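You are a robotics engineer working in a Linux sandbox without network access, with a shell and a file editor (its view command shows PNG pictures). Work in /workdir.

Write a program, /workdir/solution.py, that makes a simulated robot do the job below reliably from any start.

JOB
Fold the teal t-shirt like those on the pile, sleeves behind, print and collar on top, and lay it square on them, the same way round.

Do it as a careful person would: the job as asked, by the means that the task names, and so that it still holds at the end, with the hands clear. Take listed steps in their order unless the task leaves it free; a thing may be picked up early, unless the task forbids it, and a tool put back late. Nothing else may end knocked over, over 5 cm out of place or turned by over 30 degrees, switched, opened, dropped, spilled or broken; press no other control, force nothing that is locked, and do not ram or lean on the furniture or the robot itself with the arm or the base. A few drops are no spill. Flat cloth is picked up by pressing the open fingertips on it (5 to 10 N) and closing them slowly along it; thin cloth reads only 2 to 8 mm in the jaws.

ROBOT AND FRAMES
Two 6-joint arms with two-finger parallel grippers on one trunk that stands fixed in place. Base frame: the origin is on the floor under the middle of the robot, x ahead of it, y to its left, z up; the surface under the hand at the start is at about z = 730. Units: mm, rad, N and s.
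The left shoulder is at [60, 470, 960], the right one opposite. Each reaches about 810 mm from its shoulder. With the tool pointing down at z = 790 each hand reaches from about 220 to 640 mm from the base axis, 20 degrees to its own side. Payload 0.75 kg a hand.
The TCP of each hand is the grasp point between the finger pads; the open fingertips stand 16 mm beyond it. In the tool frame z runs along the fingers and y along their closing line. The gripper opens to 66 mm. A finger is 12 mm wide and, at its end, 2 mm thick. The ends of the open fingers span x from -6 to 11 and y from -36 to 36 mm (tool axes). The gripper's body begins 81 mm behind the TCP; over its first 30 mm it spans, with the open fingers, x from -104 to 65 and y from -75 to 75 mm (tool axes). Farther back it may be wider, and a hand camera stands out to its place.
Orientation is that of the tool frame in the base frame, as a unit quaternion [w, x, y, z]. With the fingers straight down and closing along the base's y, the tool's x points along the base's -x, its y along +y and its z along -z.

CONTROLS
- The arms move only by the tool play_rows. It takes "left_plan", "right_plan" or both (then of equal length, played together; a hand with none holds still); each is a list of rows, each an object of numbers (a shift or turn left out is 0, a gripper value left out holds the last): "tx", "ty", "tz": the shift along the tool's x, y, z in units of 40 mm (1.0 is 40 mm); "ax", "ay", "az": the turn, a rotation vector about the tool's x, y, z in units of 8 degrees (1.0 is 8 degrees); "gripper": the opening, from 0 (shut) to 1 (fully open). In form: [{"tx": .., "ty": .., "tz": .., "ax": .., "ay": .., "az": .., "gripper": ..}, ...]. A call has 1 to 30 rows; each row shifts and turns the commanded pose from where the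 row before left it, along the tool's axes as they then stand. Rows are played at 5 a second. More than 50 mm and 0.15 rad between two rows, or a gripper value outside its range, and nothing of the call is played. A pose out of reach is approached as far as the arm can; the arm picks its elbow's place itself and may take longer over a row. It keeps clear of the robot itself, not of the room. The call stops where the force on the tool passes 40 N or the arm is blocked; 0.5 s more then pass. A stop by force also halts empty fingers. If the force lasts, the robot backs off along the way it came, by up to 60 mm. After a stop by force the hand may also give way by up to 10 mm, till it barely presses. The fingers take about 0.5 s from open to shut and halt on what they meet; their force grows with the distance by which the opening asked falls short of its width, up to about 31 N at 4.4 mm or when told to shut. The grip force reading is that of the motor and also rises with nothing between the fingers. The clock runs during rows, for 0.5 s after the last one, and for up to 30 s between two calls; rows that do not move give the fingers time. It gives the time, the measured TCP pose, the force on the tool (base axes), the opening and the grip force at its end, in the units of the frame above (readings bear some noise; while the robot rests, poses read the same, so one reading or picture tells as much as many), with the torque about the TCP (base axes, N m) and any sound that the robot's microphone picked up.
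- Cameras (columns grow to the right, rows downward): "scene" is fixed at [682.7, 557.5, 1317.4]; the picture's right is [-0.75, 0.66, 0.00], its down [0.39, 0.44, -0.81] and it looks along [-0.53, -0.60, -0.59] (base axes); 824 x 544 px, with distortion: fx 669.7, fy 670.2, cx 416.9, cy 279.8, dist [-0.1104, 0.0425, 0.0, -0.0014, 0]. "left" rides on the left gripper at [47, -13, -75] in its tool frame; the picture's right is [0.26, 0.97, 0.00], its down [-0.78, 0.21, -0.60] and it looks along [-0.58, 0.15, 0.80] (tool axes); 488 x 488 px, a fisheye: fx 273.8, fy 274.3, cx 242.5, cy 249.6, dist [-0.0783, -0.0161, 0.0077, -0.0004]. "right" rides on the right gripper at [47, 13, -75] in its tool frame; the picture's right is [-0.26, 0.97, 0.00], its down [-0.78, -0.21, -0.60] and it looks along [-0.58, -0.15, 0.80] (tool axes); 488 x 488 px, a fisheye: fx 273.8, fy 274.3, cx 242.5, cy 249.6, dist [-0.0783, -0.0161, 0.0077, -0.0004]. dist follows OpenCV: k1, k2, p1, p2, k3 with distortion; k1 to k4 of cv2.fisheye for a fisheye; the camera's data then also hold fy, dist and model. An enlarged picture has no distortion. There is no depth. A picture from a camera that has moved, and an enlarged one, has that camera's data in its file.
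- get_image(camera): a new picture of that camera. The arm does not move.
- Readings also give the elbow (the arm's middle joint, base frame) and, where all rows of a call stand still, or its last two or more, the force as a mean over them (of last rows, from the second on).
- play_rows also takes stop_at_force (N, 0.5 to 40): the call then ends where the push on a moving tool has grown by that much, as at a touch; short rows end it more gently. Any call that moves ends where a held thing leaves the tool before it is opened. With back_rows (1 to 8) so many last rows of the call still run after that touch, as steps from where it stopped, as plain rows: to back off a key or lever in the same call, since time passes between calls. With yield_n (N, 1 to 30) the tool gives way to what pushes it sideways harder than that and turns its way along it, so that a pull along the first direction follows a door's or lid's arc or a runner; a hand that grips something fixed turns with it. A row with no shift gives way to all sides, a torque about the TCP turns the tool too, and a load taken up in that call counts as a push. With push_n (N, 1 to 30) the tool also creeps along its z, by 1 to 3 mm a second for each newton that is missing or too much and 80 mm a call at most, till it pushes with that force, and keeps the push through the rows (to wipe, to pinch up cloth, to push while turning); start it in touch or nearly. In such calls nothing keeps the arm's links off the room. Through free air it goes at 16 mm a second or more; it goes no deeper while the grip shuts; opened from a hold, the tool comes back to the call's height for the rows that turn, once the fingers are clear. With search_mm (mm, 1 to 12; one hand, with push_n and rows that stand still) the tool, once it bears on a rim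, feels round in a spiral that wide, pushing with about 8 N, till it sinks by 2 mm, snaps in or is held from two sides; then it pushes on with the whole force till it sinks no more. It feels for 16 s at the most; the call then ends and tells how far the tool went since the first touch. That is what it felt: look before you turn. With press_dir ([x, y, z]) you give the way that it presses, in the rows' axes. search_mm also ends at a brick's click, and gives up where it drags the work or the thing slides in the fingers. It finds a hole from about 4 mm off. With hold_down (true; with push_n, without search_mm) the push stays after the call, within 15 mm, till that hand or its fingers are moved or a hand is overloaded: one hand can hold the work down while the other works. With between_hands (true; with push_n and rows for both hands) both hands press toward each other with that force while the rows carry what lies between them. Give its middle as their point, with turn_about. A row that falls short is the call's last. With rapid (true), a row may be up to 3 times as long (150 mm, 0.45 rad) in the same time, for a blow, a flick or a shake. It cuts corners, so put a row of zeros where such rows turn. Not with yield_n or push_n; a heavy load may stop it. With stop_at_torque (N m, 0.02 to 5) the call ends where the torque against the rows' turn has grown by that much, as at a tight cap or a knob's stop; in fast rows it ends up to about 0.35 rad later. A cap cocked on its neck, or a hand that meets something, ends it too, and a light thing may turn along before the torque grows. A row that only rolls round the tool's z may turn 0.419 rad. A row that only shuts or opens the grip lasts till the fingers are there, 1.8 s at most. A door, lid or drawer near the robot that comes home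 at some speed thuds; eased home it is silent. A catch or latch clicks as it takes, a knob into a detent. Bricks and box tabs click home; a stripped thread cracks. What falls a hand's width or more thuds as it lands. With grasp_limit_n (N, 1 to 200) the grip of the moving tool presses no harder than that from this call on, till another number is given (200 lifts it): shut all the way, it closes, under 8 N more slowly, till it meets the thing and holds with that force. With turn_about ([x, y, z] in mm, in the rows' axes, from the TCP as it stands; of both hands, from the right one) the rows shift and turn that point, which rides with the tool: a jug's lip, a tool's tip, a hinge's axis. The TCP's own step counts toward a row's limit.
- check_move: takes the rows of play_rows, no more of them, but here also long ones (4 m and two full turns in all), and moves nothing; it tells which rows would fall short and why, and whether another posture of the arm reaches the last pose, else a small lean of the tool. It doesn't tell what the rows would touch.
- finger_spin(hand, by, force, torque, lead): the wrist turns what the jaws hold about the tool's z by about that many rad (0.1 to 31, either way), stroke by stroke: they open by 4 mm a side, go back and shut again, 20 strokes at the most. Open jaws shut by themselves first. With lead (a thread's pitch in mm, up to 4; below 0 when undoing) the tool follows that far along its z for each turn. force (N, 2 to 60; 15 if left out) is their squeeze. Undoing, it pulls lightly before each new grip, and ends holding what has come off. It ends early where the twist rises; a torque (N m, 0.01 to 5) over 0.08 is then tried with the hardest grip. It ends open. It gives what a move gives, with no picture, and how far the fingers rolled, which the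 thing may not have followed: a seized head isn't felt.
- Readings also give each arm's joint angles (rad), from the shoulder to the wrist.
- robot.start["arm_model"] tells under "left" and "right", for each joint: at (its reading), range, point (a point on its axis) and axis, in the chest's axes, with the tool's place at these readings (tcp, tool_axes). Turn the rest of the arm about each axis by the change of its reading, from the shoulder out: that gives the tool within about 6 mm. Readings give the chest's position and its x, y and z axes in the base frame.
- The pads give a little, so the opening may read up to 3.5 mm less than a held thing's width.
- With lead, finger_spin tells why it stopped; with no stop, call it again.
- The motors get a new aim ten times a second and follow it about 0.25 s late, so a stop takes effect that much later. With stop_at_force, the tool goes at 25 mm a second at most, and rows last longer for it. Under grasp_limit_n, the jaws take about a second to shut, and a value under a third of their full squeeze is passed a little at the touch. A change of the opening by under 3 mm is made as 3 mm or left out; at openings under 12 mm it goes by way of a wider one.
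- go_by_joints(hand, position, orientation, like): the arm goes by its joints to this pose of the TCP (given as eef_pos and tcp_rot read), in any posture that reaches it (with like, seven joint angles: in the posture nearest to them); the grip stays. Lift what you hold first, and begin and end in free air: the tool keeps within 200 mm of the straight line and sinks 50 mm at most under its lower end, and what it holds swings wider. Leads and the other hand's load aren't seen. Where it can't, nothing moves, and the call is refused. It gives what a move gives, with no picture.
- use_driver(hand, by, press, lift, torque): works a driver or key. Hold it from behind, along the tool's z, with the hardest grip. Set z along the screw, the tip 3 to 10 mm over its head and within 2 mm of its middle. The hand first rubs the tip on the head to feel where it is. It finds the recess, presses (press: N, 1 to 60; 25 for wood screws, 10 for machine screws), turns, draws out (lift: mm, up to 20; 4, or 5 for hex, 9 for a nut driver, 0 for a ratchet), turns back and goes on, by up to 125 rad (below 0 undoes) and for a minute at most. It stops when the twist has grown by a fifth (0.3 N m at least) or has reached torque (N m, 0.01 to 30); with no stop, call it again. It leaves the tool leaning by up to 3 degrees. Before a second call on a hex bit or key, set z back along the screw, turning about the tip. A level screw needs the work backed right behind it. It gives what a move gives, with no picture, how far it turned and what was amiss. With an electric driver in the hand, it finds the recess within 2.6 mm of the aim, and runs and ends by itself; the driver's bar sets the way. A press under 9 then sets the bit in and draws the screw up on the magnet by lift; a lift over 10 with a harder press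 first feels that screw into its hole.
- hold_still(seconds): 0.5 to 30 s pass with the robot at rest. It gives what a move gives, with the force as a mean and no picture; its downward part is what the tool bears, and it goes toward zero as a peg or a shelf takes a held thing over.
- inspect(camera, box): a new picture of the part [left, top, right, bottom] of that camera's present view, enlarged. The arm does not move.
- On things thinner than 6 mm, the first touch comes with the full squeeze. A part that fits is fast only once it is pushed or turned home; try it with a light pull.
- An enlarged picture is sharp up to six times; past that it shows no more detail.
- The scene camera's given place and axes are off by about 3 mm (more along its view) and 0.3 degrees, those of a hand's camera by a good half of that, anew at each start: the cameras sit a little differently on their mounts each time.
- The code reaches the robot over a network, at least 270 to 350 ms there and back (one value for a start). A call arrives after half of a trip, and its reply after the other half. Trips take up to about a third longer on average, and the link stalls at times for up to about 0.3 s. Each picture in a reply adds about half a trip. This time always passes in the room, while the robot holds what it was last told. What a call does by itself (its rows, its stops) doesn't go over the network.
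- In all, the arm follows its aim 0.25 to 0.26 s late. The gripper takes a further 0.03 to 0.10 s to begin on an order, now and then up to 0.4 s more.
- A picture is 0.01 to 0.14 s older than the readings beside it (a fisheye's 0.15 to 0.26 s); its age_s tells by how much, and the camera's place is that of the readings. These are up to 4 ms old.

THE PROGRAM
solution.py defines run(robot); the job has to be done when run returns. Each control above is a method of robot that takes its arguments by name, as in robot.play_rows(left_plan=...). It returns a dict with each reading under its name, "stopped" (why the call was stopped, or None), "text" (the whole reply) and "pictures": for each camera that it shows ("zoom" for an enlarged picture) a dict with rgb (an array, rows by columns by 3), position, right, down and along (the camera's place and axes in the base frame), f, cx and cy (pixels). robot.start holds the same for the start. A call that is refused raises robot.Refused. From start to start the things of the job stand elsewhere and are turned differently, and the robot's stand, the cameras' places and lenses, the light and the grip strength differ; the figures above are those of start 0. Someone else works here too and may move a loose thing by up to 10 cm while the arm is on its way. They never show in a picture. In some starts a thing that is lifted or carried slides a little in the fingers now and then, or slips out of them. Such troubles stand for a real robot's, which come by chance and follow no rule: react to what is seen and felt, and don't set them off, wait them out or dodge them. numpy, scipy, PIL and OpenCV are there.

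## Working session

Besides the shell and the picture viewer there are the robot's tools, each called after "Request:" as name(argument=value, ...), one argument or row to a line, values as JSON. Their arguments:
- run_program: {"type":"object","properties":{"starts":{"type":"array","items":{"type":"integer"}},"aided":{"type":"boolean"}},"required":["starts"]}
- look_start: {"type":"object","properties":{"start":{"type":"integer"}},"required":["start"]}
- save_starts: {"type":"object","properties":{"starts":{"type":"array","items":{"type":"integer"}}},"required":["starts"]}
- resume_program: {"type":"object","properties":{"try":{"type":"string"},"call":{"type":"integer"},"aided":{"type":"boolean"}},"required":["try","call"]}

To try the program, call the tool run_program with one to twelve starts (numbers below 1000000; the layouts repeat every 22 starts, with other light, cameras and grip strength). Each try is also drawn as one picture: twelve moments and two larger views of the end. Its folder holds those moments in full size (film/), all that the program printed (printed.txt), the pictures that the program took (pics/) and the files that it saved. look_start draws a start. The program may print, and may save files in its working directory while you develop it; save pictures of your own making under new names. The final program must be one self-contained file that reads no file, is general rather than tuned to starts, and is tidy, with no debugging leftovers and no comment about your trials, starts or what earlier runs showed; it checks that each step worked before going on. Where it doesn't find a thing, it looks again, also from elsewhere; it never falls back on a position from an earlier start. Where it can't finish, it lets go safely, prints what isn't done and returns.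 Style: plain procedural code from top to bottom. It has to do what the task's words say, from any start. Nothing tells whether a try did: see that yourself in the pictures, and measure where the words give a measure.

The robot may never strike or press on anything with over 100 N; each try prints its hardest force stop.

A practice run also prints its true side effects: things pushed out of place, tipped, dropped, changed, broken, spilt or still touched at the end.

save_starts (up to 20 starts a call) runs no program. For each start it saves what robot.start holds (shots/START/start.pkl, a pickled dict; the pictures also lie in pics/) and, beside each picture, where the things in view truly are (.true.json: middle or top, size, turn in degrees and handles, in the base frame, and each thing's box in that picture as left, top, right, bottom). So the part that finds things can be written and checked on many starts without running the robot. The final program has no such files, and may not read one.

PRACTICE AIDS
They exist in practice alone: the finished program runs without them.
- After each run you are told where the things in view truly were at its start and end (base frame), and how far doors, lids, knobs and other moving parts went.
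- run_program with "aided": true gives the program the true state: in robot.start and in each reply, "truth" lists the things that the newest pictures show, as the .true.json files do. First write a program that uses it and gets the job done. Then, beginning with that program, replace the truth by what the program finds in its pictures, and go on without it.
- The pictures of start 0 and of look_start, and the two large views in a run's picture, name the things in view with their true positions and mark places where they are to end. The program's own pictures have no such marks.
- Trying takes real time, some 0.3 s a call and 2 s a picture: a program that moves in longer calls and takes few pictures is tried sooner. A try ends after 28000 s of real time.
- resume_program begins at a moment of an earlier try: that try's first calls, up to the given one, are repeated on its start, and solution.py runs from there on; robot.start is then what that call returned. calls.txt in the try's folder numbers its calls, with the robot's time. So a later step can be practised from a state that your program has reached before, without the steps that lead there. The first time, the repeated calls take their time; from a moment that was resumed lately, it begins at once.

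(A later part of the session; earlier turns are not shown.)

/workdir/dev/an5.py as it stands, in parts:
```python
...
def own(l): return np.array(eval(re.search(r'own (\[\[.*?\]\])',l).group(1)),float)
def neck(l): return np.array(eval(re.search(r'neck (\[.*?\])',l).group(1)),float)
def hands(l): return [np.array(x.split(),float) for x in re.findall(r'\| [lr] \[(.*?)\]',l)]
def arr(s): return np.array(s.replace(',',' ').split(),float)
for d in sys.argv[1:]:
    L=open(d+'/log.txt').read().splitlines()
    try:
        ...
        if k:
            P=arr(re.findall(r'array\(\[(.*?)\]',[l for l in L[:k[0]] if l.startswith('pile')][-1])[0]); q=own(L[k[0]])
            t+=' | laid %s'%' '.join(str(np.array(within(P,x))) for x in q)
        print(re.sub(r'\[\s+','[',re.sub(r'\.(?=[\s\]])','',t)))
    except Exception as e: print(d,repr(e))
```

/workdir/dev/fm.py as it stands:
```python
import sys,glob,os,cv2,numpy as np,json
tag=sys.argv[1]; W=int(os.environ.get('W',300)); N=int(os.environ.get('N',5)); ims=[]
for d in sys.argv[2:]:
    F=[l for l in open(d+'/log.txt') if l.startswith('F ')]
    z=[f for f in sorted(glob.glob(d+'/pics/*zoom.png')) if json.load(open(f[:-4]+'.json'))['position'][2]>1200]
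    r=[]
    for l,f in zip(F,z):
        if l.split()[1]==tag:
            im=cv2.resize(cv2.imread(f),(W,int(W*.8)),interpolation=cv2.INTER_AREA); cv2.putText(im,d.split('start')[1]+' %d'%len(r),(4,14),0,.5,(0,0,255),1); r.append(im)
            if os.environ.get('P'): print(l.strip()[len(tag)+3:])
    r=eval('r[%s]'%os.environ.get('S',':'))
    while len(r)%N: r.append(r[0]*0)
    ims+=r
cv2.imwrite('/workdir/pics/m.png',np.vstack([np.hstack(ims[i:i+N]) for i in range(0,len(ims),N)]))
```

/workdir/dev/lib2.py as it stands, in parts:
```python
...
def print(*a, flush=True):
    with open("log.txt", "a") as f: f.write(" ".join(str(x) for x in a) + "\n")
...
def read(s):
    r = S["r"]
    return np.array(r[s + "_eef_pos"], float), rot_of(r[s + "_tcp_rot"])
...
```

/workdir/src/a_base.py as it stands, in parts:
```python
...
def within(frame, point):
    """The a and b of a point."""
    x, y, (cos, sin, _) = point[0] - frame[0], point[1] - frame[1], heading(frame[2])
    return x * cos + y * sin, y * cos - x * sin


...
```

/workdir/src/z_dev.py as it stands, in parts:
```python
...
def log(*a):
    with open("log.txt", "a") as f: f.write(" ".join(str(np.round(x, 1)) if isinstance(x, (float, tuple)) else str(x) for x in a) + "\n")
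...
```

```bash
cd /workdir/dev; P=1 N=6 W=250 S=:12 python3 fm.py fold_onto_pile ../runs/020_start{84,66}
```

```text
[[321, -101, 1144], [473, -153, 1149]] [[478, -134, 1067], [521, -149, 923], [454, -178, 814], [427, -101, 1028]] [515.0, -163.0, 1071.0]
[[318, -111, 1106], [467, -167, 1111]] [[472, -146, 1030], [518, -163, 886], [451, -187, 778], [424, -114, 990]] [510.0, -176.0, 1033.0]
[[307, -139, 1068], [456, -196, 1064]] [[455, -175, 984], [491, -193, 836], [444, -185, 773], [405, -143, 947]] [493.0, -208.0, 984.0]
[[296, -168, 1040], [442, -230, 1033]] [[440, -207, 953], [477, -215, 805], [437, -183, 774], [391, -176, 916]] [477.0, -242.0, 953.0]
[[283, -195, 1004], [428, -263, 1002]] [[426, -237, 922], [471, -219, 783], [437, -183, 774], [380, -208, 884]] [462.0, -275.0, 922.0]
[[273, -223, 970], [414, -295, 970]] [[415, -267, 890], [467, -226, 776], [437, -183, 774], [370, -237, 851]] [449.0, -307.0, 889.0]
[[267, -238, 957], [407, -310, 953]] [[406, -283, 874], [466, -228, 779], [437, -183, 775], [361, -252, 836]] [440.0, -326.0, 874.0]
[[274, -216, 923], [415, -289, 929]] [[417, -273, 848], [466, -230, 784], [437, -183, 775], [373, -239, 807]] [449.0, -311.0, 851.0]
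[[288, -184, 869], [430, -254, 900]] [[430, -257, 816], [465, -235, 788], [437, -183, 776], [375, -239, 789]] [456.0, -296.0, 827.0]
[[301, -153, 844], [445, -218, 872]] [[435, -243, 798], [466, -227, 781], [437, -183, 775], [376, -239, 786]] [463.0, -281.0, 817.0]
[[314, -124, 819], [458, -184, 844]] [[442, -226, 789], [467, -226, 779], [437, -182, 773], [377, -237, 787]] [472.0, -256.0, 802.0]
[[325, -93, 796], [469, -151, 816]] [[449, -202, 782], [469, -219, 773], [436, -182, 772], [385, -220, 788]] [480.0, -228.0, 787.0]
[[332, -76, 787], [477, -128, 797]] [[456, -184, 777], [473, -211, 773], [437, -182, 772], [393, -204, 787]] [488.0, -208.0, 780.0]
[[284, -98, 1147], [439, -105, 1141]] [[453, -105, 1075], [447, -75, 890], [390, -150, 814], [376, -91, 1026]] [478.0, -111.0, 1059.0]
[[282, -112, 1111], [437, -120, 1114]] [[452, -113, 1045], [454, -90, 859], [400, -163, 781], [379, -106, 993]] [477.0, -122.0, 1029.0]
[[278, -143, 1078], [434, -154, 1076]] [[443, -143, 1009], [443, -116, 824], [391, -165, 773], [371, -139, 957]] [470.0, -155.0, 990.0]
[[275, -172, 1044], [430, -187, 1035]] [[438, -179, 967], [433, -144, 789], [390, -164, 773], [363, -172, 920]] [465.0, -194.0, 949.0]
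[[273, -203, 1004], [426, -223, 1002]] [[436, -215, 936], [429, -165, 773], [389, -163, 775], [364, -207, 885]] [462.0, -228.0, 918.0]
[[269, -234, 978], [421, -259, 971]] [[430, -251, 904], [428, -173, 777], [389, -164, 778], [357, -239, 855]] [455.0, -264.0, 886.0]
[[267, -249, 956], [418, -275, 954]] [[427, -267, 887], [427, -175, 775], [390, -164, 779], [357, -254, 836]] [453.0, -282.0, 869.0]
[[266, -226, 924], [419, -250, 931]] [[432, -244, 866], [424, -173, 774], [390, -165, 781], [365, -233, 810]] [457.0, -267.0, 847.0]
[[270, -192, 871], [423, -214, 902]] [[440, -212, 837], [423, -173, 773], [390, -165, 782], [372, -227, 790]] [464.0, -250.0, 824.0]
[[275, -158, 844], [428, -177, 874]] [[445, -182, 811], [423, -173, 773], [390, -164, 780], [372, -227, 790]] [465.0, -234.0, 810.0]
[[280, -125, 818], [433, -141, 845]] [[448, -160, 788], [428, -169, 773], [389, -163, 774], [377, -217, 789]] [468.0, -212.0, 801.0]
[[283, -93, 795], [436, -107, 818]] [[452, -138, 776], [430, -166, 773], [389, -162, 772], [383, -188, 792]] [471.0, -184.0, 789.0]
[[284, -71, 780], [438, -82, 798]] [[455, -120, 781], [431, -165, 773], [389, -162, 772], [386, -175, 793]] [472.0, -161.0, 779.0]
```

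View /workdir/pics/m.png

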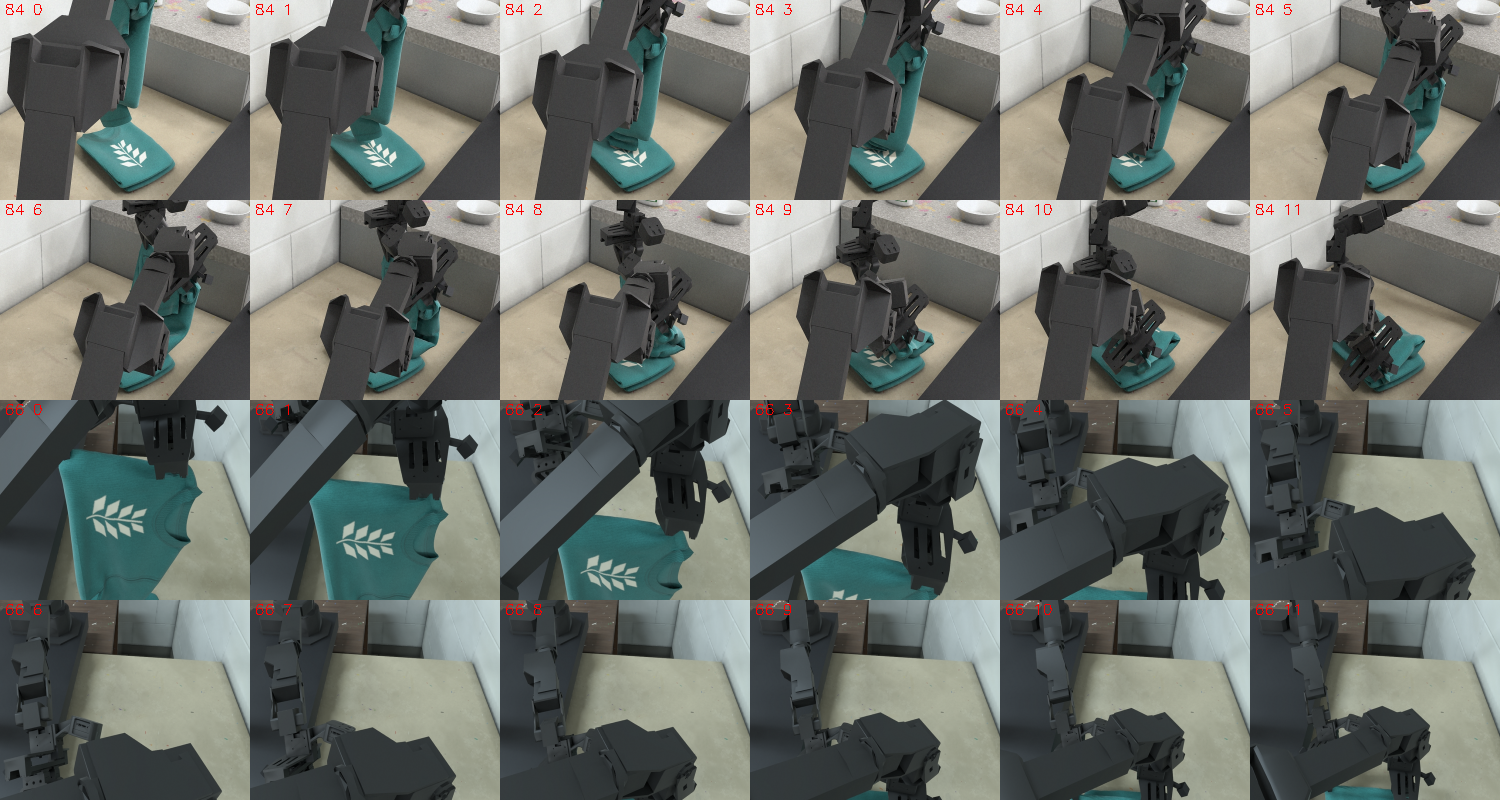

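```bash
cd /workdir/dev; cat > an6.py <<'E'
exec(open('an5.py').read().split('for d in sys.argv')[0])
for d in sys.argv[1:]:
    L=open(d+'/log.txt').read().splitlines()
    try:
        k=[k for k,l in enumerate(L) if l.startswith('T turned')][0]; h=hands(L[k-1]); v=h[1]-h[0]; m=(h[0]+h[1])/2
        Hf=np.r_[m[:2],np.degrees(np.arctan2(v[1],v[0]))]
        P=arr(re.findall(r'array\(\[(.*?)\]',[l for l in L[:k] if l.startswith('pile')][-1])[0])
        f=lambda F,x,z: str(np.r_[within(F,x),x[2]-z])
        t=d.split('/')[-1].replace('start','')+' span %.0f hang '%np.linalg.norm(v)+' '.join(f(Hf,x,m[2]) for x in [*own(L[k])[:3],neck(L[k])])
        for tag in ('T back','T laid'):
            q=own([l for l in L if l.startswith(tag)][0]); t+=' |'+tag[1:]+' '+' '.join(f(P,x,772) for x in q[1:3])
        w=[re.findall(r' w([\d.]+)',l) for l in L if l.startswith(('shut','turned'))][-2:]
        print(re.sub(r'\s+',' ',re.sub(r'\[\s+','[',re.sub(r'\.(?=[\s\]])','',t))),'R',w[0][1],w[1][1],'L',w[0][0],w[1][0])
    except Exception as e: print(d,repr(e))
E
python3 an6.py ../runs/01[89]_* ../runs/020_*
```

```text
018_44 span 159 hang [107 13 -44] [90 16 -248] [7 -54 -326] [107 -8 -86] | back [57 -11 3] [-8 -4 0] | laid [58 -7 1] [-9 -3 0] R 7.0 5.1 L 6.3 3.8
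018_46 span 152 hang [93 6 -48] [64 36 -246] [22 -48 -324] [117 -5 -84] | back [38 -34 44] [-4 -4 0] | laid [34 8 3] [-4 -4 0] R 7.8 6.1 L 7.5 5.5
018_47 span 158 hang [89 3 -58] [81 71 -200] [77 -28 -315] [123 -12 -53] | back [36 2 18] [26 -10 7] | laid [34 3 1] [25 -10 5] R 6.2 4.3 L 7.0 6.6
018_52 span 159 hang [92 4 -48] [124 31 -220] [63 -21 -332] [130 -3 -75] | back [86 -37 5] [20 8 1] | laid [88 -29 1] [16 11 0] R 6.8 6.1 L 7.2 4.7
018_54 span 160 hang [104 14 -60] [140 5 -223] [76 -23 -323] [123 -9 -62] | back [85 -20 5] [40 4 5] | laid [85 -10 1] [41 4 1] R 6.9 6.0 L 4.8 4.2
018_55 span 163 hang [86 22 -81] [80 62 -233] [40 -27 -321] [119 -10 -69] | back [49 9 5] [23 -2 2] | laid [49 10 1] [24 -0 2] R 6.1 3.8 L 5.1 4.2
018_60 span 157 hang [88 13 -73] [96 31 -228] [35 -35 -325] [120 -14 -77] | back [91 -39 9] [40 8 3] | laid [98 -19 1] [39 9 1] R 6.8 4.8 L 5.0 4.1
018_65 span 159 hang [87 6 -44] [33 66 -210] [25 -38 -314] [114 -24 -66] | back [-4 10 16] [4 -16 1] | laid [-2 17 1] [5 -13 0] R 4.3 3.9 L 6.6 5.5
019_66 span 156 hang [89 1 -58] [102 19 -244] [66 -38 -323] [125 -4 -70] | back [55 -13 22] [33 -2 9] | laid [55 12 5] [35 7 3] R 4.4 3.6 L 6.5 3.1
019_68 span 155 hang [68 3 -56] [76 31 -236] [24 -53 -322] [116 -2 -84] | back [53 -6 2] [14 -1 1] | laid [58 19 1] [13 3 0] R 7.6 6.8 L 7.2 6.0
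019_69 span 160 hang [99 3 -49] [108 14 -241] [46 -27 -323] [113 -20 -66] | back [79 -20 2] [39 2 10] | laid [79 -19 1] [40 5 8] R 7.8 6.2 L 8.2 6.6
019_74 span 160 hang [98 15 -46] [30 71 -228] [33 -18 -330] [117 -4 -78] | back [9 29 31] [6 14 11] | laid [9 52 1] [-0 22 1] R 6.7 4.1 L 7.0 5.9
019_76 span 161 hang [99 8 -60] [136 25 -221] [85 -20 -323] [130 -5 -61] | back [83 -21 1] [51 4 2] | laid [86 -19 1] [52 3 1] R 4.3 4.0 L 5.0 4.3
019_83 span 163 hang [110 6 -47] [109 28 -224] [67 -19 -322] [129 -7 -64] | back [70 -15 3] [33 16 10] | laid [71 -7 1] [28 21 2] R 6.2 5.6 L 8.1 6.8
019_84 span 150 hang [73 22 -90] [17 47 -232] [82 -35 -328] [126 1 -71] | back [-9 21 18] [68 16 4] | laid [-10 27 8] [68 18 2] R 7.9 3.5 L 7.3 3.2
019_87 span 168 hang [-71 17 -148] [-27 -5 -289] [35 -29 -319] [117 -4 -67] | back [-60 7 3] [12 -3 1] | laid [-62 6 1] [11 -1 1] R 2.8 2.5 L 5.3 4.3
020_66 span 155 hang [92 1 -70] [84 31 -254] [30 -46 -330] [117 -4 -86] | back [50 -9 3] [13 2 7] | laid [54 1 1] [12 4 0] R 7.0 3.6 L 5.5 2.9
020_69 span 161 hang [109 13 -40] [136 16 -214] [72 -25 -316] [119 -10 -54] | back [88 -16 1] [37 4 2] | laid [86 -2 1] [37 4 1] R 6.6 4.3 L 7.8 6.6
020_74 span 162 hang [101 11 -46] [110 21 -224] [48 -32 -326] [119 -4 -72] | back [62 -7 4] [23 5 2] | laid [61 -6 1] [23 7 1] R 7.4 4.1 L 6.7 4.4
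020_84 span 161 hang [80 20 -78] [126 19 -222] [71 -29 -332] [124 3 -76] | back [86 -18 7] [45 17 3] | laid [88 1 1] [46 18 0] R 7.4 6.1 L 4.5 4.2
```

```bash
cd /workdir/src; wc -l *.py; cat a_base.py b_see.py
```

```text
   70 a_base.py
  140 b_see.py
    8 build.py
  222 c_move.py
  119 d_look.py
  367 e_job.py
   40 z_dev.py
   20 z_film.py
  986 total
import re

import cv2
import numpy as np
from scipy.ndimage import map_coordinates
from scipy.optimize import least_squares, minimize
from scipy.spatial.transform import Rotation

# ---------------------------------------------------------------- the robot and the garment

LEFT, RIGHT = "left", "right"
HANDS = (LEFT, RIGHT)
SIDE = {LEFT: 1, RIGHT: -1}
SHOULDER = {LEFT: np.array([60., 470., 960.]), RIGHT: np.array([60., -470., 960.])}
UP = np.array([0., 0., 1.])
TABLE = 730.
PILE_TOP = TABLE + 42
PILE_PRINT, SHIRT_PRINT = TABLE + 37, TABLE + 66
PILE_HALF = {0: 115., 90: 95.}

# A frame is (x, y, yaw in degrees). Its origin is the middle of the folded front panel,
# a runs toward the collar and b to the left of that.
HEM, FOLD, COLLAR = -344., -115., 104.
BODY, CREASE = 167., 104.
HALF_OUTLINE = [(HEM, BODY), (-83, BODY), (-95, 204), (-5, 259), (59, 157), (93, 68), (COLLAR, 52), (94, 34), (90.5, 15)]
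LEAVES = [[(-67, 1), (-64, 29), (-45, 42), (-46, 18)], [(-44, 1), (-41, 22), (-22, 35), (-24, 14)],
          [(-22, 2), (-19, 19), (0, 29), (-2, 12)], [(0, 2), (4, 15), (22, 23), (20, 9)]]

state = {}


class Trouble(Exception):
    """A step did not work and cannot be made good."""


def heading(deg):
    return np.array([np.cos(np.radians(deg)), np.sin(np.radians(deg)), 0.])


def wrap(deg):
    return (deg + 180) % 360 - 180


def at(frame, a, b, z=TABLE):
    return np.array([frame[0], frame[1], z]) + a * heading(frame[2]) + b * heading(frame[2] + 90)


def within(frame, point):
    """The a and b of a point."""
    x, y, (cos, sin, _) = point[0] - frame[0], point[1] - frame[1], heading(frame[2])
    return x * cos + y * sin, y * cos - x * sin


def turn(vector):
    return Rotation.from_rotvec(vector).as_matrix()


def turn_between(first, second):
    return Rotation.from_matrix(first.T @ second).as_rotvec()


def down(yaw):
    """Fingers straight down, closing across the direction yaw, the camera behind them."""
    return turn(np.radians(yaw) * UP) @ np.diag([-1., 1., -1.])


def lean(axes, toward, deg):
    """Swings the fingertips toward a direction."""
    return turn(np.radians(deg) * heading(toward - 90)) @ axes


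# ---------------------------------------------------------------- seeing

PIXEL = 2.
CORNER = np.array([40., -660.])
GRID = np.stack(np.meshgrid(np.arange(CORNER[0], 880, PIXEL), np.arange(CORNER[1], 660, PIXEL), indexing="ij"), -1)
OWN = np.stack(np.meshgrid(*[np.arange(-420, 421, PIXEL)] * 2, indexing="ij"), -1)


def depth_in(polygons):
    """How far each point of OWN lies inside the polygons (below 0 outside)."""
    mask = np.zeros((1681, 1681), np.uint8)
    for polygon in polygons:
        cv2.fillPoly(mask, [np.round((np.array(polygon)[:, ::-1] + 420) * 2).astype(np.int32)], 1)
    inside, outside = (cv2.distanceTransform(m, cv2.DIST_L2, 5) for m in (mask, 1 - mask))
    return np.float64(inside - outside)[::4, ::4] / 2


def mirrored(points):
    return [(a, -b) for a, b in reversed(points)]


IN_SHIRT = depth_in([HALF_OUTLINE + mirrored(HALF_OUTLINE)])
IN_PRINT = depth_in(LEAVES + [mirrored(leaf) for leaf in LEAVES])

# Patterns weigh where cloth (above 0) and where print or table (below 0) should show.
FLAT_SHIRT = np.clip(IN_SHIRT / 3, -1, 1) * (np.abs(IN_SHIRT) < 25)
PRINT = np.clip(-IN_PRINT, -1.6, 1) * (IN_PRINT > -9) * (np.abs(OWN[..., 1]) > 3)
HEM_END = FLAT_SHIRT * (OWN[..., 0] < HEM + 75)
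SHOULDERS = FLAT_SHIRT * (OWN[..., 0] > 40) * (np.abs(OWN[..., 1]) < 150)
FLANKS = FLAT_SHIRT * (OWN[..., 0] > -220) * (OWN[..., 0] < -110)


def project(camera, points):
    """The pixels at which a camera sees points; those that it cannot see fall off the picture."""
    x, y, z = np.moveaxis((points - camera["position"]) @ np.array([camera[k] for k in ("right", "down", "along")]).T, -1, 0)
    k = camera["dist"]
    r = np.hypot(x, y) + 1e-9
    angle = np.arctan2(r, z)
    if camera["model"] == "fisheye":
        seen = angle < 1.1
        scale = angle * np.polyval([*k[::-1], 1], angle ** 2) / r
        u, v = x * scale, y * scale
    else:
        seen = angle < 0.8
        x, y = x / np.maximum(z, 1), y / np.maximum(z, 1)
        rr = x * x + y * y
        scale = np.polyval([k[4], k[1], k[0], 1], rr)
        u = x * scale + 2 * k[2] * x * y + k[3] * (rr + 2 * x * x)
        v = y * scale + 2 * k[3] * x * y + k[2] * (rr + 2 * y * y)
    return np.where(seen, camera["f"] * u + camera["cx"], -9), camera["fy"] * v + camera["cy"]


def top_view(camera, z):
    """The plane at height z from above: 1 for teal, -1 for light things, 0 for dark or unseen ones."""
    red, green, blue = np.moveaxis(cv2.GaussianBlur(camera["rgb"].astype(np.float32), (0, 0), 0.8), -1, 0)
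    teal = (np.minimum(green, 1.4 * blue) - red) / (green + red + 12)
    cloth = np.median(green[teal > 0.2]) if (teal > 0.2).any() else 100
    dark = cv2.morphologyEx(np.uint8((teal < 0.12) & (red < 0.68 * cloth)), cv2.MORPH_OPEN, np.ones((4, 4)))
    picture = np.clip((teal - 0.13) / 0.07, -1, 1) * (1 - cv2.dilate(dark, np.ones((5, 5))))
    u, v = project(camera, np.dstack([GRID, np.full(GRID.shape[:2], z)]))
    return cv2.remap(np.float32(picture), np.float32(u), np.float32(v), cv2.INTER_LINEAR)


def sample(view, frame, own):
    """What a top view shows at points given by their a and b."""
    points = frame[:2] + own @ np.array([heading(frame[2]), heading(frame[2] + 90)])[:, :2]
    return map_coordinates(view, np.moveaxis((points - CORNER) / PIXEL, -1, 0), float, order=2, prefilter=False)


def search(view, pattern, near, radius, swing):
    """The frame, within radius and swing of another, in which a pattern best fits a top view."""
    half = int(np.hypot(*OWN[pattern != 0].T).max() / PIXEL) + 1
    middle = OWN.shape[0] // 2
    padded = np.pad(view, half)
    far = np.linalg.norm(GRID - near[:2], axis=-1) > radius
    best = (-np.inf, near)
    for yaw in near[2] + np.arange(-swing, swing + 1, 5):
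        matrix = cv2.getRotationMatrix2D((middle, middle), yaw, 1) + [[0, 0, half - middle]] * 2
        score = cv2.matchTemplate(padded, cv2.warpAffine(np.float32(pattern), matrix, (2 * half + 1,) * 2), cv2.TM_CCORR)
        score[far] = -np.inf
        cell = np.unravel_index(score.argmax(), score.shape)
        if score[cell] > best[0]:
            best = (score[cell], np.array([*GRID[cell], yaw]))
    return best[1]


def refine(view, pattern, frame):
    """Returns the nearest best fit, the share of the pattern that shows and how well that agrees."""
    own, weight = OWN[pattern != 0], pattern[pattern != 0]
    frame = minimize(lambda f: -sample(view, f, own) @ weight, frame, method="Nelder-Mead",
                     options=dict(initial_simplex=frame - 1 + 4 * np.eye(4, 3), xatol=0.1, fatol=1)).x
    shown = sample(view, frame, own)
    seen = np.abs(shown) @ np.abs(weight) + 1e-6
    return frame, seen / np.abs(weight).sum(), shown @ weight / seen


def rim_rays(camera):
    """Rays from a camera to where cloth borders on the table."""
    view = top_view(camera, TABLE + 3)
    cloth = np.uint8(view > 0)
    rim = (cloth > cv2.erode(cloth, np.ones((3, 3)))) & (cv2.erode(view, np.ones((5, 5))) < -0.6)
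    rim &= cv2.dilate(view, np.ones((5, 5))) > 0.6
    rim &= cv2.dilate(cv2.erode(np.uint8(view == 0), np.ones((2, 2))), np.ones((7, 7))) == 0
    points = np.c_[GRID[rim], np.full(rim.sum(), TABLE + 3)]
    rays = points - camera["position"]
    return rays[rays[:, 2] < -0.35 * np.linalg.norm(rays, axis=1)]


def rim_misfit(camera, rays, frame, error):
    """How far those rays miss the flat shirt's outline, if the camera is off by error (a shift and a turn)."""
    eye = camera["position"] + error[:3]
    rays = rays @ turn(error[3:]).T
    rays = rays * ((TABLE + 3 - eye[2]) / np.minimum(rays[:, 2], -1))[:, None]
    own = ((eye + rays)[:, :2] - frame[:2]) @ np.array([heading(frame[2]), heading(frame[2] + 90)])[:, :2].T
    miss = map_coordinates(IN_SHIRT, (own.T + 420) / PIXEL, order=1, mode="nearest") - PIXEL / 2
    return miss / (np.linalg.norm(rays, axis=1) / camera["f"] + 0.7)


def fit_cameras(cameras, frame):
    """Fits the flat shirt's frame and each camera's error together; also returns each camera's misfit."""
    rays = {}
    for name, camera in cameras.items():
        found = rim_rays(camera)
        rays[name] = found[np.abs(rim_misfit(camera, found, frame, np.zeros(6))) < (8 if name == "scene" else 35)]
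    spread = np.array([[3] * 3 + [0.005] * 3 if name == "scene" else [6] * 3 + [0.08] * 3 for name in cameras])

    def misfits(x):
        errors = x[3:].reshape(-1, 6) * spread
        return [rim_misfit(cameras[name], rays[name], frame + x[:3], error) for name, error in zip(cameras, errors)]

    x = np.zeros(3 + spread.size)
    for scale in (5, 1.5, 0.5):
        def residuals(x):
            miss = 0.3 * np.concatenate(misfits(x)) / scale
            return np.r_[scale * np.sign(miss) * np.sqrt(np.log1p(miss ** 2)), x[3:]]
        x = least_squares(residuals, x, max_nfev=40).x
    quality = [np.median(np.abs(miss)) if len(miss) > 150 else np.inf for miss in misfits(x)]
    return frame + x[:3], dict(zip(cameras, x[3:].reshape(-1, 6) * spread)), dict(zip(cameras, quality))
```

```bash
cd /workdir/src; cat c_move.py d_look.py
```

```text
# ---------------------------------------------------------------- moving
# A pose is (fingertip position, tool axes); a station gives a pose for one hand or both.

def reading(hand):
    """The TCP as the motors read it."""
    w, x, y, z = state["reply"][hand + "_tcp_rot"]
    return np.array(state["reply"][hand + "_eef_pos"], float), Rotation.from_quat([x, y, z, w]).as_matrix()


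def pose_of(hand):
    """Where the fingertips truly are."""
    (position, axes), (offset, twist) = reading(hand), state["error"][hand]
    return position + offset * [1, 1, 0] + 16 * (twist @ axes)[:, 2], twist @ axes


def as_read(hand, tip, axes):
    offset, twist = state["error"][hand]
    return tip - 16 * axes[:, 2] - offset * [1, 1, 0], twist.T @ axes


def overreach(hand, tip, axes):
    """By how much the wrist would lie beyond the arm's reach."""
    position, axes = as_read(hand, tip, axes)
    x, y, height = position - 200 * axes[:, 2] - SHOULDER[hand]
    radius = np.hypot(x, y)
    if height < 60 and radius > 300:
        return max(np.hypot(radius, height) - 592, np.hypot(radius - 298.5, height - 67) - 300)
    return np.hypot(radius, height) - 592


HAND_CORNERS = np.array([(x, y, z) for xs, half, zs in (((-25, 25), 45, [-50]), ((-30, 30), 75, (-91, -121)),
                                                        ((65,), 25, (-86, -106)), ((-104,), 28, (-110, -150)))
                         for x in xs for y in (-half, half) for z in zs])


def crowding(hand, tip, axes):
    """By how much the hand would come too near the plate that the arms stand on."""
    position, read_axes = as_read(hand, tip, axes)
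    corners = np.vstack([tip + HAND_CORNERS @ axes.T, position + (HAND_CORNERS + 16 * UP) @ read_axes.T])
    return np.minimum(186 - corners[:, 0], 838 - corners[:, 2]).max()


def bearing(hand, point):
    return np.degrees(np.arctan2(*(point - SHOULDER[hand])[1::-1]))


def wrist_bent(hand, tip, axes):
    """Whether the fingers keep well under the forearm's line; near it the wrist whirls and cannot tell forces."""
    position, axes = as_read(hand, tip, axes)
    wrist = position - 200 * axes[:, 2]
    span = np.linalg.norm(wrist - SHOULDER[hand])
    pitch = np.arcsin((wrist - SHOULDER[hand])[2] / span) - np.arccos(min(span / 606, 1))
    outward, upward = heading(bearing(hand, wrist)) @ axes[:, 2], axes[2, 2]
    return outward * np.cos(pitch) + upward * np.sin(pitch) < 0.95 and outward * np.sin(pitch) - upward * np.cos(pitch) > 0.14


def eased(hand, tip, axes):
    """Leans a hand just as far as it takes to keep off the plate and to reach."""
    for deg in range(41):
        upright = lean(axes, 180, deg)
        if crowding(hand, tip, upright) <= 0:
            break
    steepest = np.cos(np.radians(min(90, 45 + 0.6 * (tip[2] - TABLE))))
    for deg in range(91):
        axes = lean(upright, bearing(hand, tip), deg)
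        if overreach(hand, tip, axes) <= 0 or (deg > 45 and -axes[2, 2] < steepest):
            break
    if overreach(hand, tip, axes) > 5: log("UNREACH", hand, tip, round(overreach(hand, tip, axes)))  #DEV
    return axes


def level(hand, tip, yaw, tilt=0):
    """The pose nearest to the given yaw and tilt in which both fingertips can press on a point."""
    for swing, deg in sorted(((s, d) for s in range(-30, 31, 5) for d in range(-40, 41, 2)),
                             key=lambda v: 2.5 * abs(v[0]) + abs(v[1] - tilt)):
        axes = lean(down(yaw + swing), yaw + swing, deg)
        if max(overreach(hand, tip - 12 * UP, axes), crowding(hand, tip - 12 * UP, axes)) <= 3:
            if swing or deg != tilt: log("level", hand, tip, swing, deg)  #DEV
            return tip, axes
    raise Trouble("the %s hand cannot reach its place on the shirt" % hand)


def in_steps(start, stations, mm, rad):
    """Cuts the way through some stations into steps of at most this length and turn."""
    path = []
    for goal in stations:
        legs = {hand: (goal[hand][0] - start[hand][0], turn_between(start[hand][1], goal[hand][1])) for hand in goal}
        count = int(max(max(np.linalg.norm(way) / mm, np.linalg.norm(spin) / rad) for way, spin in legs.values())) + 1
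        for share in np.arange(1, count + 1) / count:
            path.append({hand: (start[hand][0] + way * share, start[hand][1] @ turn(spin * share))
                         for hand, (way, spin) in legs.items()})
        start = goal
    return path


def row(before, after, opening):
    shift = before[1].T @ (after[0] - before[0]) / 40
    spin = np.degrees(turn_between(before[1], after[1])) / 8
    values = dict(zip(("tx", "ty", "tz", "ax", "ay", "az"), map(float, [*shift, *spin])))
    return values if opening is None else dict(values, gripper=opening / 66)


def nearer(pose, other, mm, rad):
    """A pose brought toward another by at most this length and turn."""
    way, spin = other[0] - pose[0], turn_between(pose[1], other[1])
    return (pose[0] + way * mm / max(np.linalg.norm(way), mm, 1e-6),
            pose[1] @ turn(spin * rad / max(np.linalg.norm(spin), rad, 1e-6)))


def play(path, opening=None, mm=48):
    """Plays a path of TCP poses; after a row that fell short or a stop it takes the path up again."""
    hands, command, setbacks = list(path[0]), state["command"], 0
    while path:
        path = in_steps(command, path, mm, 0.14)
        steps = list(zip([command] + path, path[:30]))
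        reply = state["reply"] = state["robot"].play_rows(
            **{hand + "_plan": [row(a[hand], b[hand], opening) for a, b in steps] for hand in hands})
        short = re.findall(r"(left|right) hand out of reach.*?row (\d+).*?by ([\d.]+) mm and ([\d.]+) rad", reply["text"])
        done = int(short[0][1]) if short else len(steps)
        command.update(path[done - 1])
        for hand, _, length, angle in short:
            command[hand] = nearer(command[hand], reading(hand), float(length), float(angle))
        if reply["stopped"] and not short:
            command.update({hand: reading(hand) for hand in hands})
            done = int(np.argmin([sum(np.linalg.norm(b[hand][0] - command[hand][0]) for hand in hands) for _, b in steps])) + 1
        if short or reply["stopped"]:
            show("SHORT " + " ".join(l for l in reply["text"].splitlines() if "out of reach" in l).replace("out of reach, approached as far as the arm can", "") if short else "STOP " + reply["stopped"])  #DEV
            setbacks += 1
            if setbacks > (5 if short else 2):
                state["aim"].update({hand: pose_of(hand) for hand in hands})
                raise Trouble("an arm is held up on its way")
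        path = path[done:]


def move(*stations, pace=20, opening=None):
    """Goes through the stations in straight lines, at pace mm a row."""
    path = in_steps(state["aim"], stations, pace, 0.12)
    play([{hand: as_read(hand, tip, eased(hand, tip, axes)) for hand, (tip, axes) in step.items()} for step in path],
         opening, min(48, 2 * pace))
    state["aim"].update(stations[-1])


def travel(station, opening=66):
    """Goes through free air, turning each wrist the way that keeps it off its end stop."""
    halfway = {}
    for hand, goal in station.items():
        ends = (state["aim"][hand], goal)
        rolls = [wrap(np.degrees(np.arctan2(-axes[0, 1], axes[1, 1])) - bearing(hand, tip)) for tip, axes in ends]
        tip = (ends[0][0] + ends[1][0]) / 2
        halfway[hand] = (np.array([*tip[:2], max(ends[0][0][2], ends[1][0][2])]), down(bearing(hand, tip) + np.mean(rolls)))
    move(halfway, station, pace=45, opening=opening)


def shifted(shift, hands=HANDS):
    return {hand: (state["aim"][hand][0] + shift, state["aim"][hand][1]) for hand in hands}


def settle(station):
    """Makes up for what the soft joints fell short of a station, but does not stretch what the hands hold."""
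    lag = {hand: tip - pose_of(hand)[0] for hand, (tip, axes) in station.items()}
    if len(station) == 2:
        span = station[LEFT][0] - station[RIGHT][0]
        stretch = max((lag[LEFT] - lag[RIGHT]) @ span / (2 * span @ span), 0) * span
        lag = {hand: lag[hand] - SIDE[hand] * stretch for hand in HANDS}
    move({hand: (state["aim"][hand][0] + lag[hand], axes) for hand, (tip, axes) in station.items()})


def jaws(opening, hands=HANDS):
    play([{hand: state["command"][hand] for hand in hands}], opening)


def holds(hand):
    return state["reply"][hand + "_gripper_width"] > 1


def check_hold():
    for hand in HANDS:
        if not holds(hand):
            raise Trouble("the shirt slipped out of the %s hand" % hand)


def press(station, force):
    """Lowers the open fingertips till they bear on the cloth; higher up, a force is more likely the joints' friction."""
    for _ in range(8):
        miss = {hand: tip - pose_of(hand)[0] for hand, (tip, axes) in station.items()}
        log("   press", {h[0]: (-m.round(), state["reply"][h + "_ft_force"][2]) for h, m in miss.items()})  #DEV
        station = {hand: pose for hand, pose in station.items()
                   if state["reply"][hand + "_ft_force"][2] < force + (9 if miss[hand][2] < -11 else 0)}
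        if not station:
            return
        move({hand: shifted(miss[hand] * [0.6, 0.6, 0] - 3.5 * UP)[hand] for hand in station})


def pinch(station, opening):
    """Picks the cloth up at a station; a hand that comes up empty tries again and presses harder."""
    for force in (9, 12, 15):
        move({hand: (tip + 22 * UP, axes) for hand, (tip, axes) in station.items()}, pace=30, opening=opening)
        move({hand: (tip + (tip - pose_of(hand)[0]) * [1, 1, 0] - 3 * UP, axes) for hand, (tip, axes) in station.items()}, pace=10)
        press(station, force)
        jaws(opening / 2, station)
        jaws(0, station)
        show("shut")  #DEV
        station = {hand: pose for hand, pose in station.items() if not holds(hand)}
        if not station:
            return
        move(shifted(30 * UP, station))
    raise Trouble("the fingers do not catch the cloth")


def hover(station, opening):
    travel({hand: (tip + 90 * UP, axes) for hand, (tip, axes) in station.items()}, opening)


def let_go(opening, *shifts):
    jaws(opening)
    move(*[shifted(shift) for shift in shifts], pace=16)


def half_span():
    return np.linalg.norm((pose_of(LEFT)[0] - pose_of(RIGHT)[0])[:2]) / 2


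# ---------------------------------------------------------------- finding things

def picture(name):
    """A new picture; that of a hand comes with the camera's true place and axes."""
    reply = state["robot"].get_image(camera=name)
    state["truth"] = {**state.get("truth", {}), name: reply.get("truth", [])}  #DEV
    camera = dict(reply["pictures"][name])
    if name in HANDS:
        tcp, (offset, twist) = reading(name)[0], state["error"][name]
        camera["position"] = tcp + offset + twist @ (camera["position"] - tcp)
        camera.update({axis: twist @ camera[axis] for axis in ("right", "down", "along")})
    return camera


def scene_view():
    return top_view(picture("scene"), TABLE + 3)


def changed(before):
    """Whether the shirt or the pile has moved since an earlier view of the scene camera."""
    now = scene_view()
    count = [cv2.erode(np.uint8((bare < -0.8) & (cloth > 0.8)), np.ones((4, 4))).sum() for bare, cloth in ((before, now), (now, before))]
    if max(count): log("changed", count)  #DEV
    return min(count) > 80


def look_from(x, y):
    """Pictures of a place on the table from both hands and the scene camera."""
    travel({hand: (np.array([x, y + SIDE[hand] * 170, TABLE + 225]), lean(down(-SIDE[hand] * 90), -SIDE[hand] * 90, -8))
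            for hand in HANDS})
    jaws(66)
    return {name: picture(name) for name in (*HANDS, "scene")}


def places_round(point):
    """A place to look from, then others nearby."""
    x, y = np.clip(point[0], 280, 430), np.clip(point[1], -40, 200)
    return [(x, y), (x - 60, y - 60), (x + 40, y + 50)]


def find_flat_shirt(near):
    """Finds the shirt as it lies spread out, and from its known outline the hands' true poses."""
    for place in places_round(at(near, -120, 0)):
        cameras = look_from(*place)
        view = sum(top_view(camera, TABLE + 3) for camera in cameras.values())
        frame, errors, misfit = fit_cameras(cameras, search(view, FLAT_SHIRT, near, 600, 60))
        log("flat", frame, {k: np.r_[v[:3], np.degrees(v[3:])] for k, v in errors.items() if k in HANDS}, {k: round(v, 2) for k, v in misfit.items()})  #DEV
        if max(misfit[hand] for hand in HANDS) < 2:
            return frame, cameras, errors
    raise Trouble("no shirt is seen lying flat with its hem toward the robot")


def correct_hands(cameras, errors):
    for hand in HANDS:
        tcp, eye, twist = reading(hand)[0], cameras[hand]["position"], turn(errors[hand][3:])
        state["error"][hand] = (eye + errors[hand][:3] + twist @ (tcp - eye) - tcp, twist)
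        state["aim"][hand] = pose_of(hand)


def find_hem(near):
    for place in places_round(at(near, HEM + 20, 0)):
        view = sum(top_view(camera, TABLE + 3) for camera in look_from(*place).values()) / 2
        frame, seen, fit = refine(view, HEM_END, search(view, HEM_END, near, 140, 25))
        log("hem", at(frame, HEM, -BODY), at(frame, HEM, BODY), round(seen, 2), round(fit, 2))  #DEV
        if seen > 0.45 and fit > 0.85:
            return frame
    raise Trouble("the shirt's hem does not show")


def locate(views, pattern, near, radius, swing):
    """The frame of a print as the top views agree on it, or None."""
    found = []
    for name, view in views.items():
        frame, seen, fit = refine(view, PRINT, search(view, PRINT, near, radius, swing))
        log("  print", name, frame, round(seen, 2), round(fit, 2))  #DEV
        if seen > 0.5 and fit > 0.5:
            found.append((refine(view, pattern, frame)[0], seen * fit ** 2 * (0.3 if name == "scene" else 1)))
    if not found:
        return None
    best = max(found, key=lambda item: item[1])[0]
    frames, weights = zip(*[item for item in found if (np.abs(item[0] - best) < [20, 20, 12]).all()])
    return np.average(frames, axis=0, weights=weights)


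def find_front(near, z, pattern):
    """Finds the shirt as it lies print up; also returns the top views."""
    for place in places_round(at(near, -40, 0)):
        views = {name: top_view(camera, z) for name, camera in look_from(*place).items()}
        frame = locate(views, pattern, near, 170, 35)
        log("front", frame)  #DEV
        if frame is not None:
            return frame, views
    raise Trouble("the shirt's print does not show")


def edge(view, frame, start, way, longest):
    """How far the cloth reaches from a point (a, b) along a way; None if the view does not tell."""
    runs = np.arange(0, longest, 1.)
    lines = [np.array(start) + side * np.array(way[::-1]) + np.outer(runs, way) for side in (-8, 0, 8)]
    shown = sample(view, frame, np.array(lines)).mean(0)
    table = np.flatnonzero(shown < -0.2)
    return runs[table[0]] - 1 if len(table) and shown[max(table[0] - 8, 0)] > 0.2 else None


def find_pile(near, z=PILE_PRINT, radius=150, swing=35):
    """Finds the print on top of the pile, looking straight down on it with the right hand."""
    for dx, dy in ((0, 0), (-70, 50), (50, -40), (0, 0)):
        tip = np.array([np.clip(near[0] + dx - 20, 280, 520), max(near[1] + dy + 10, -380), z + 195])
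        travel({RIGHT: (tip, lean(down(90), 90, -10))})
        jaws(66, [RIGHT])
        frame = locate({name: top_view(picture(name), z) for name in (RIGHT, "scene")}, PRINT, near, radius, swing)
        log("pile", frame, pile_truth())  #DEV
        if frame is not None:
            if np.linalg.norm(frame[:2] - tip[:2]) < 120:
                return frame
            near = frame
    raise Trouble("the top of the pile does not show")
```

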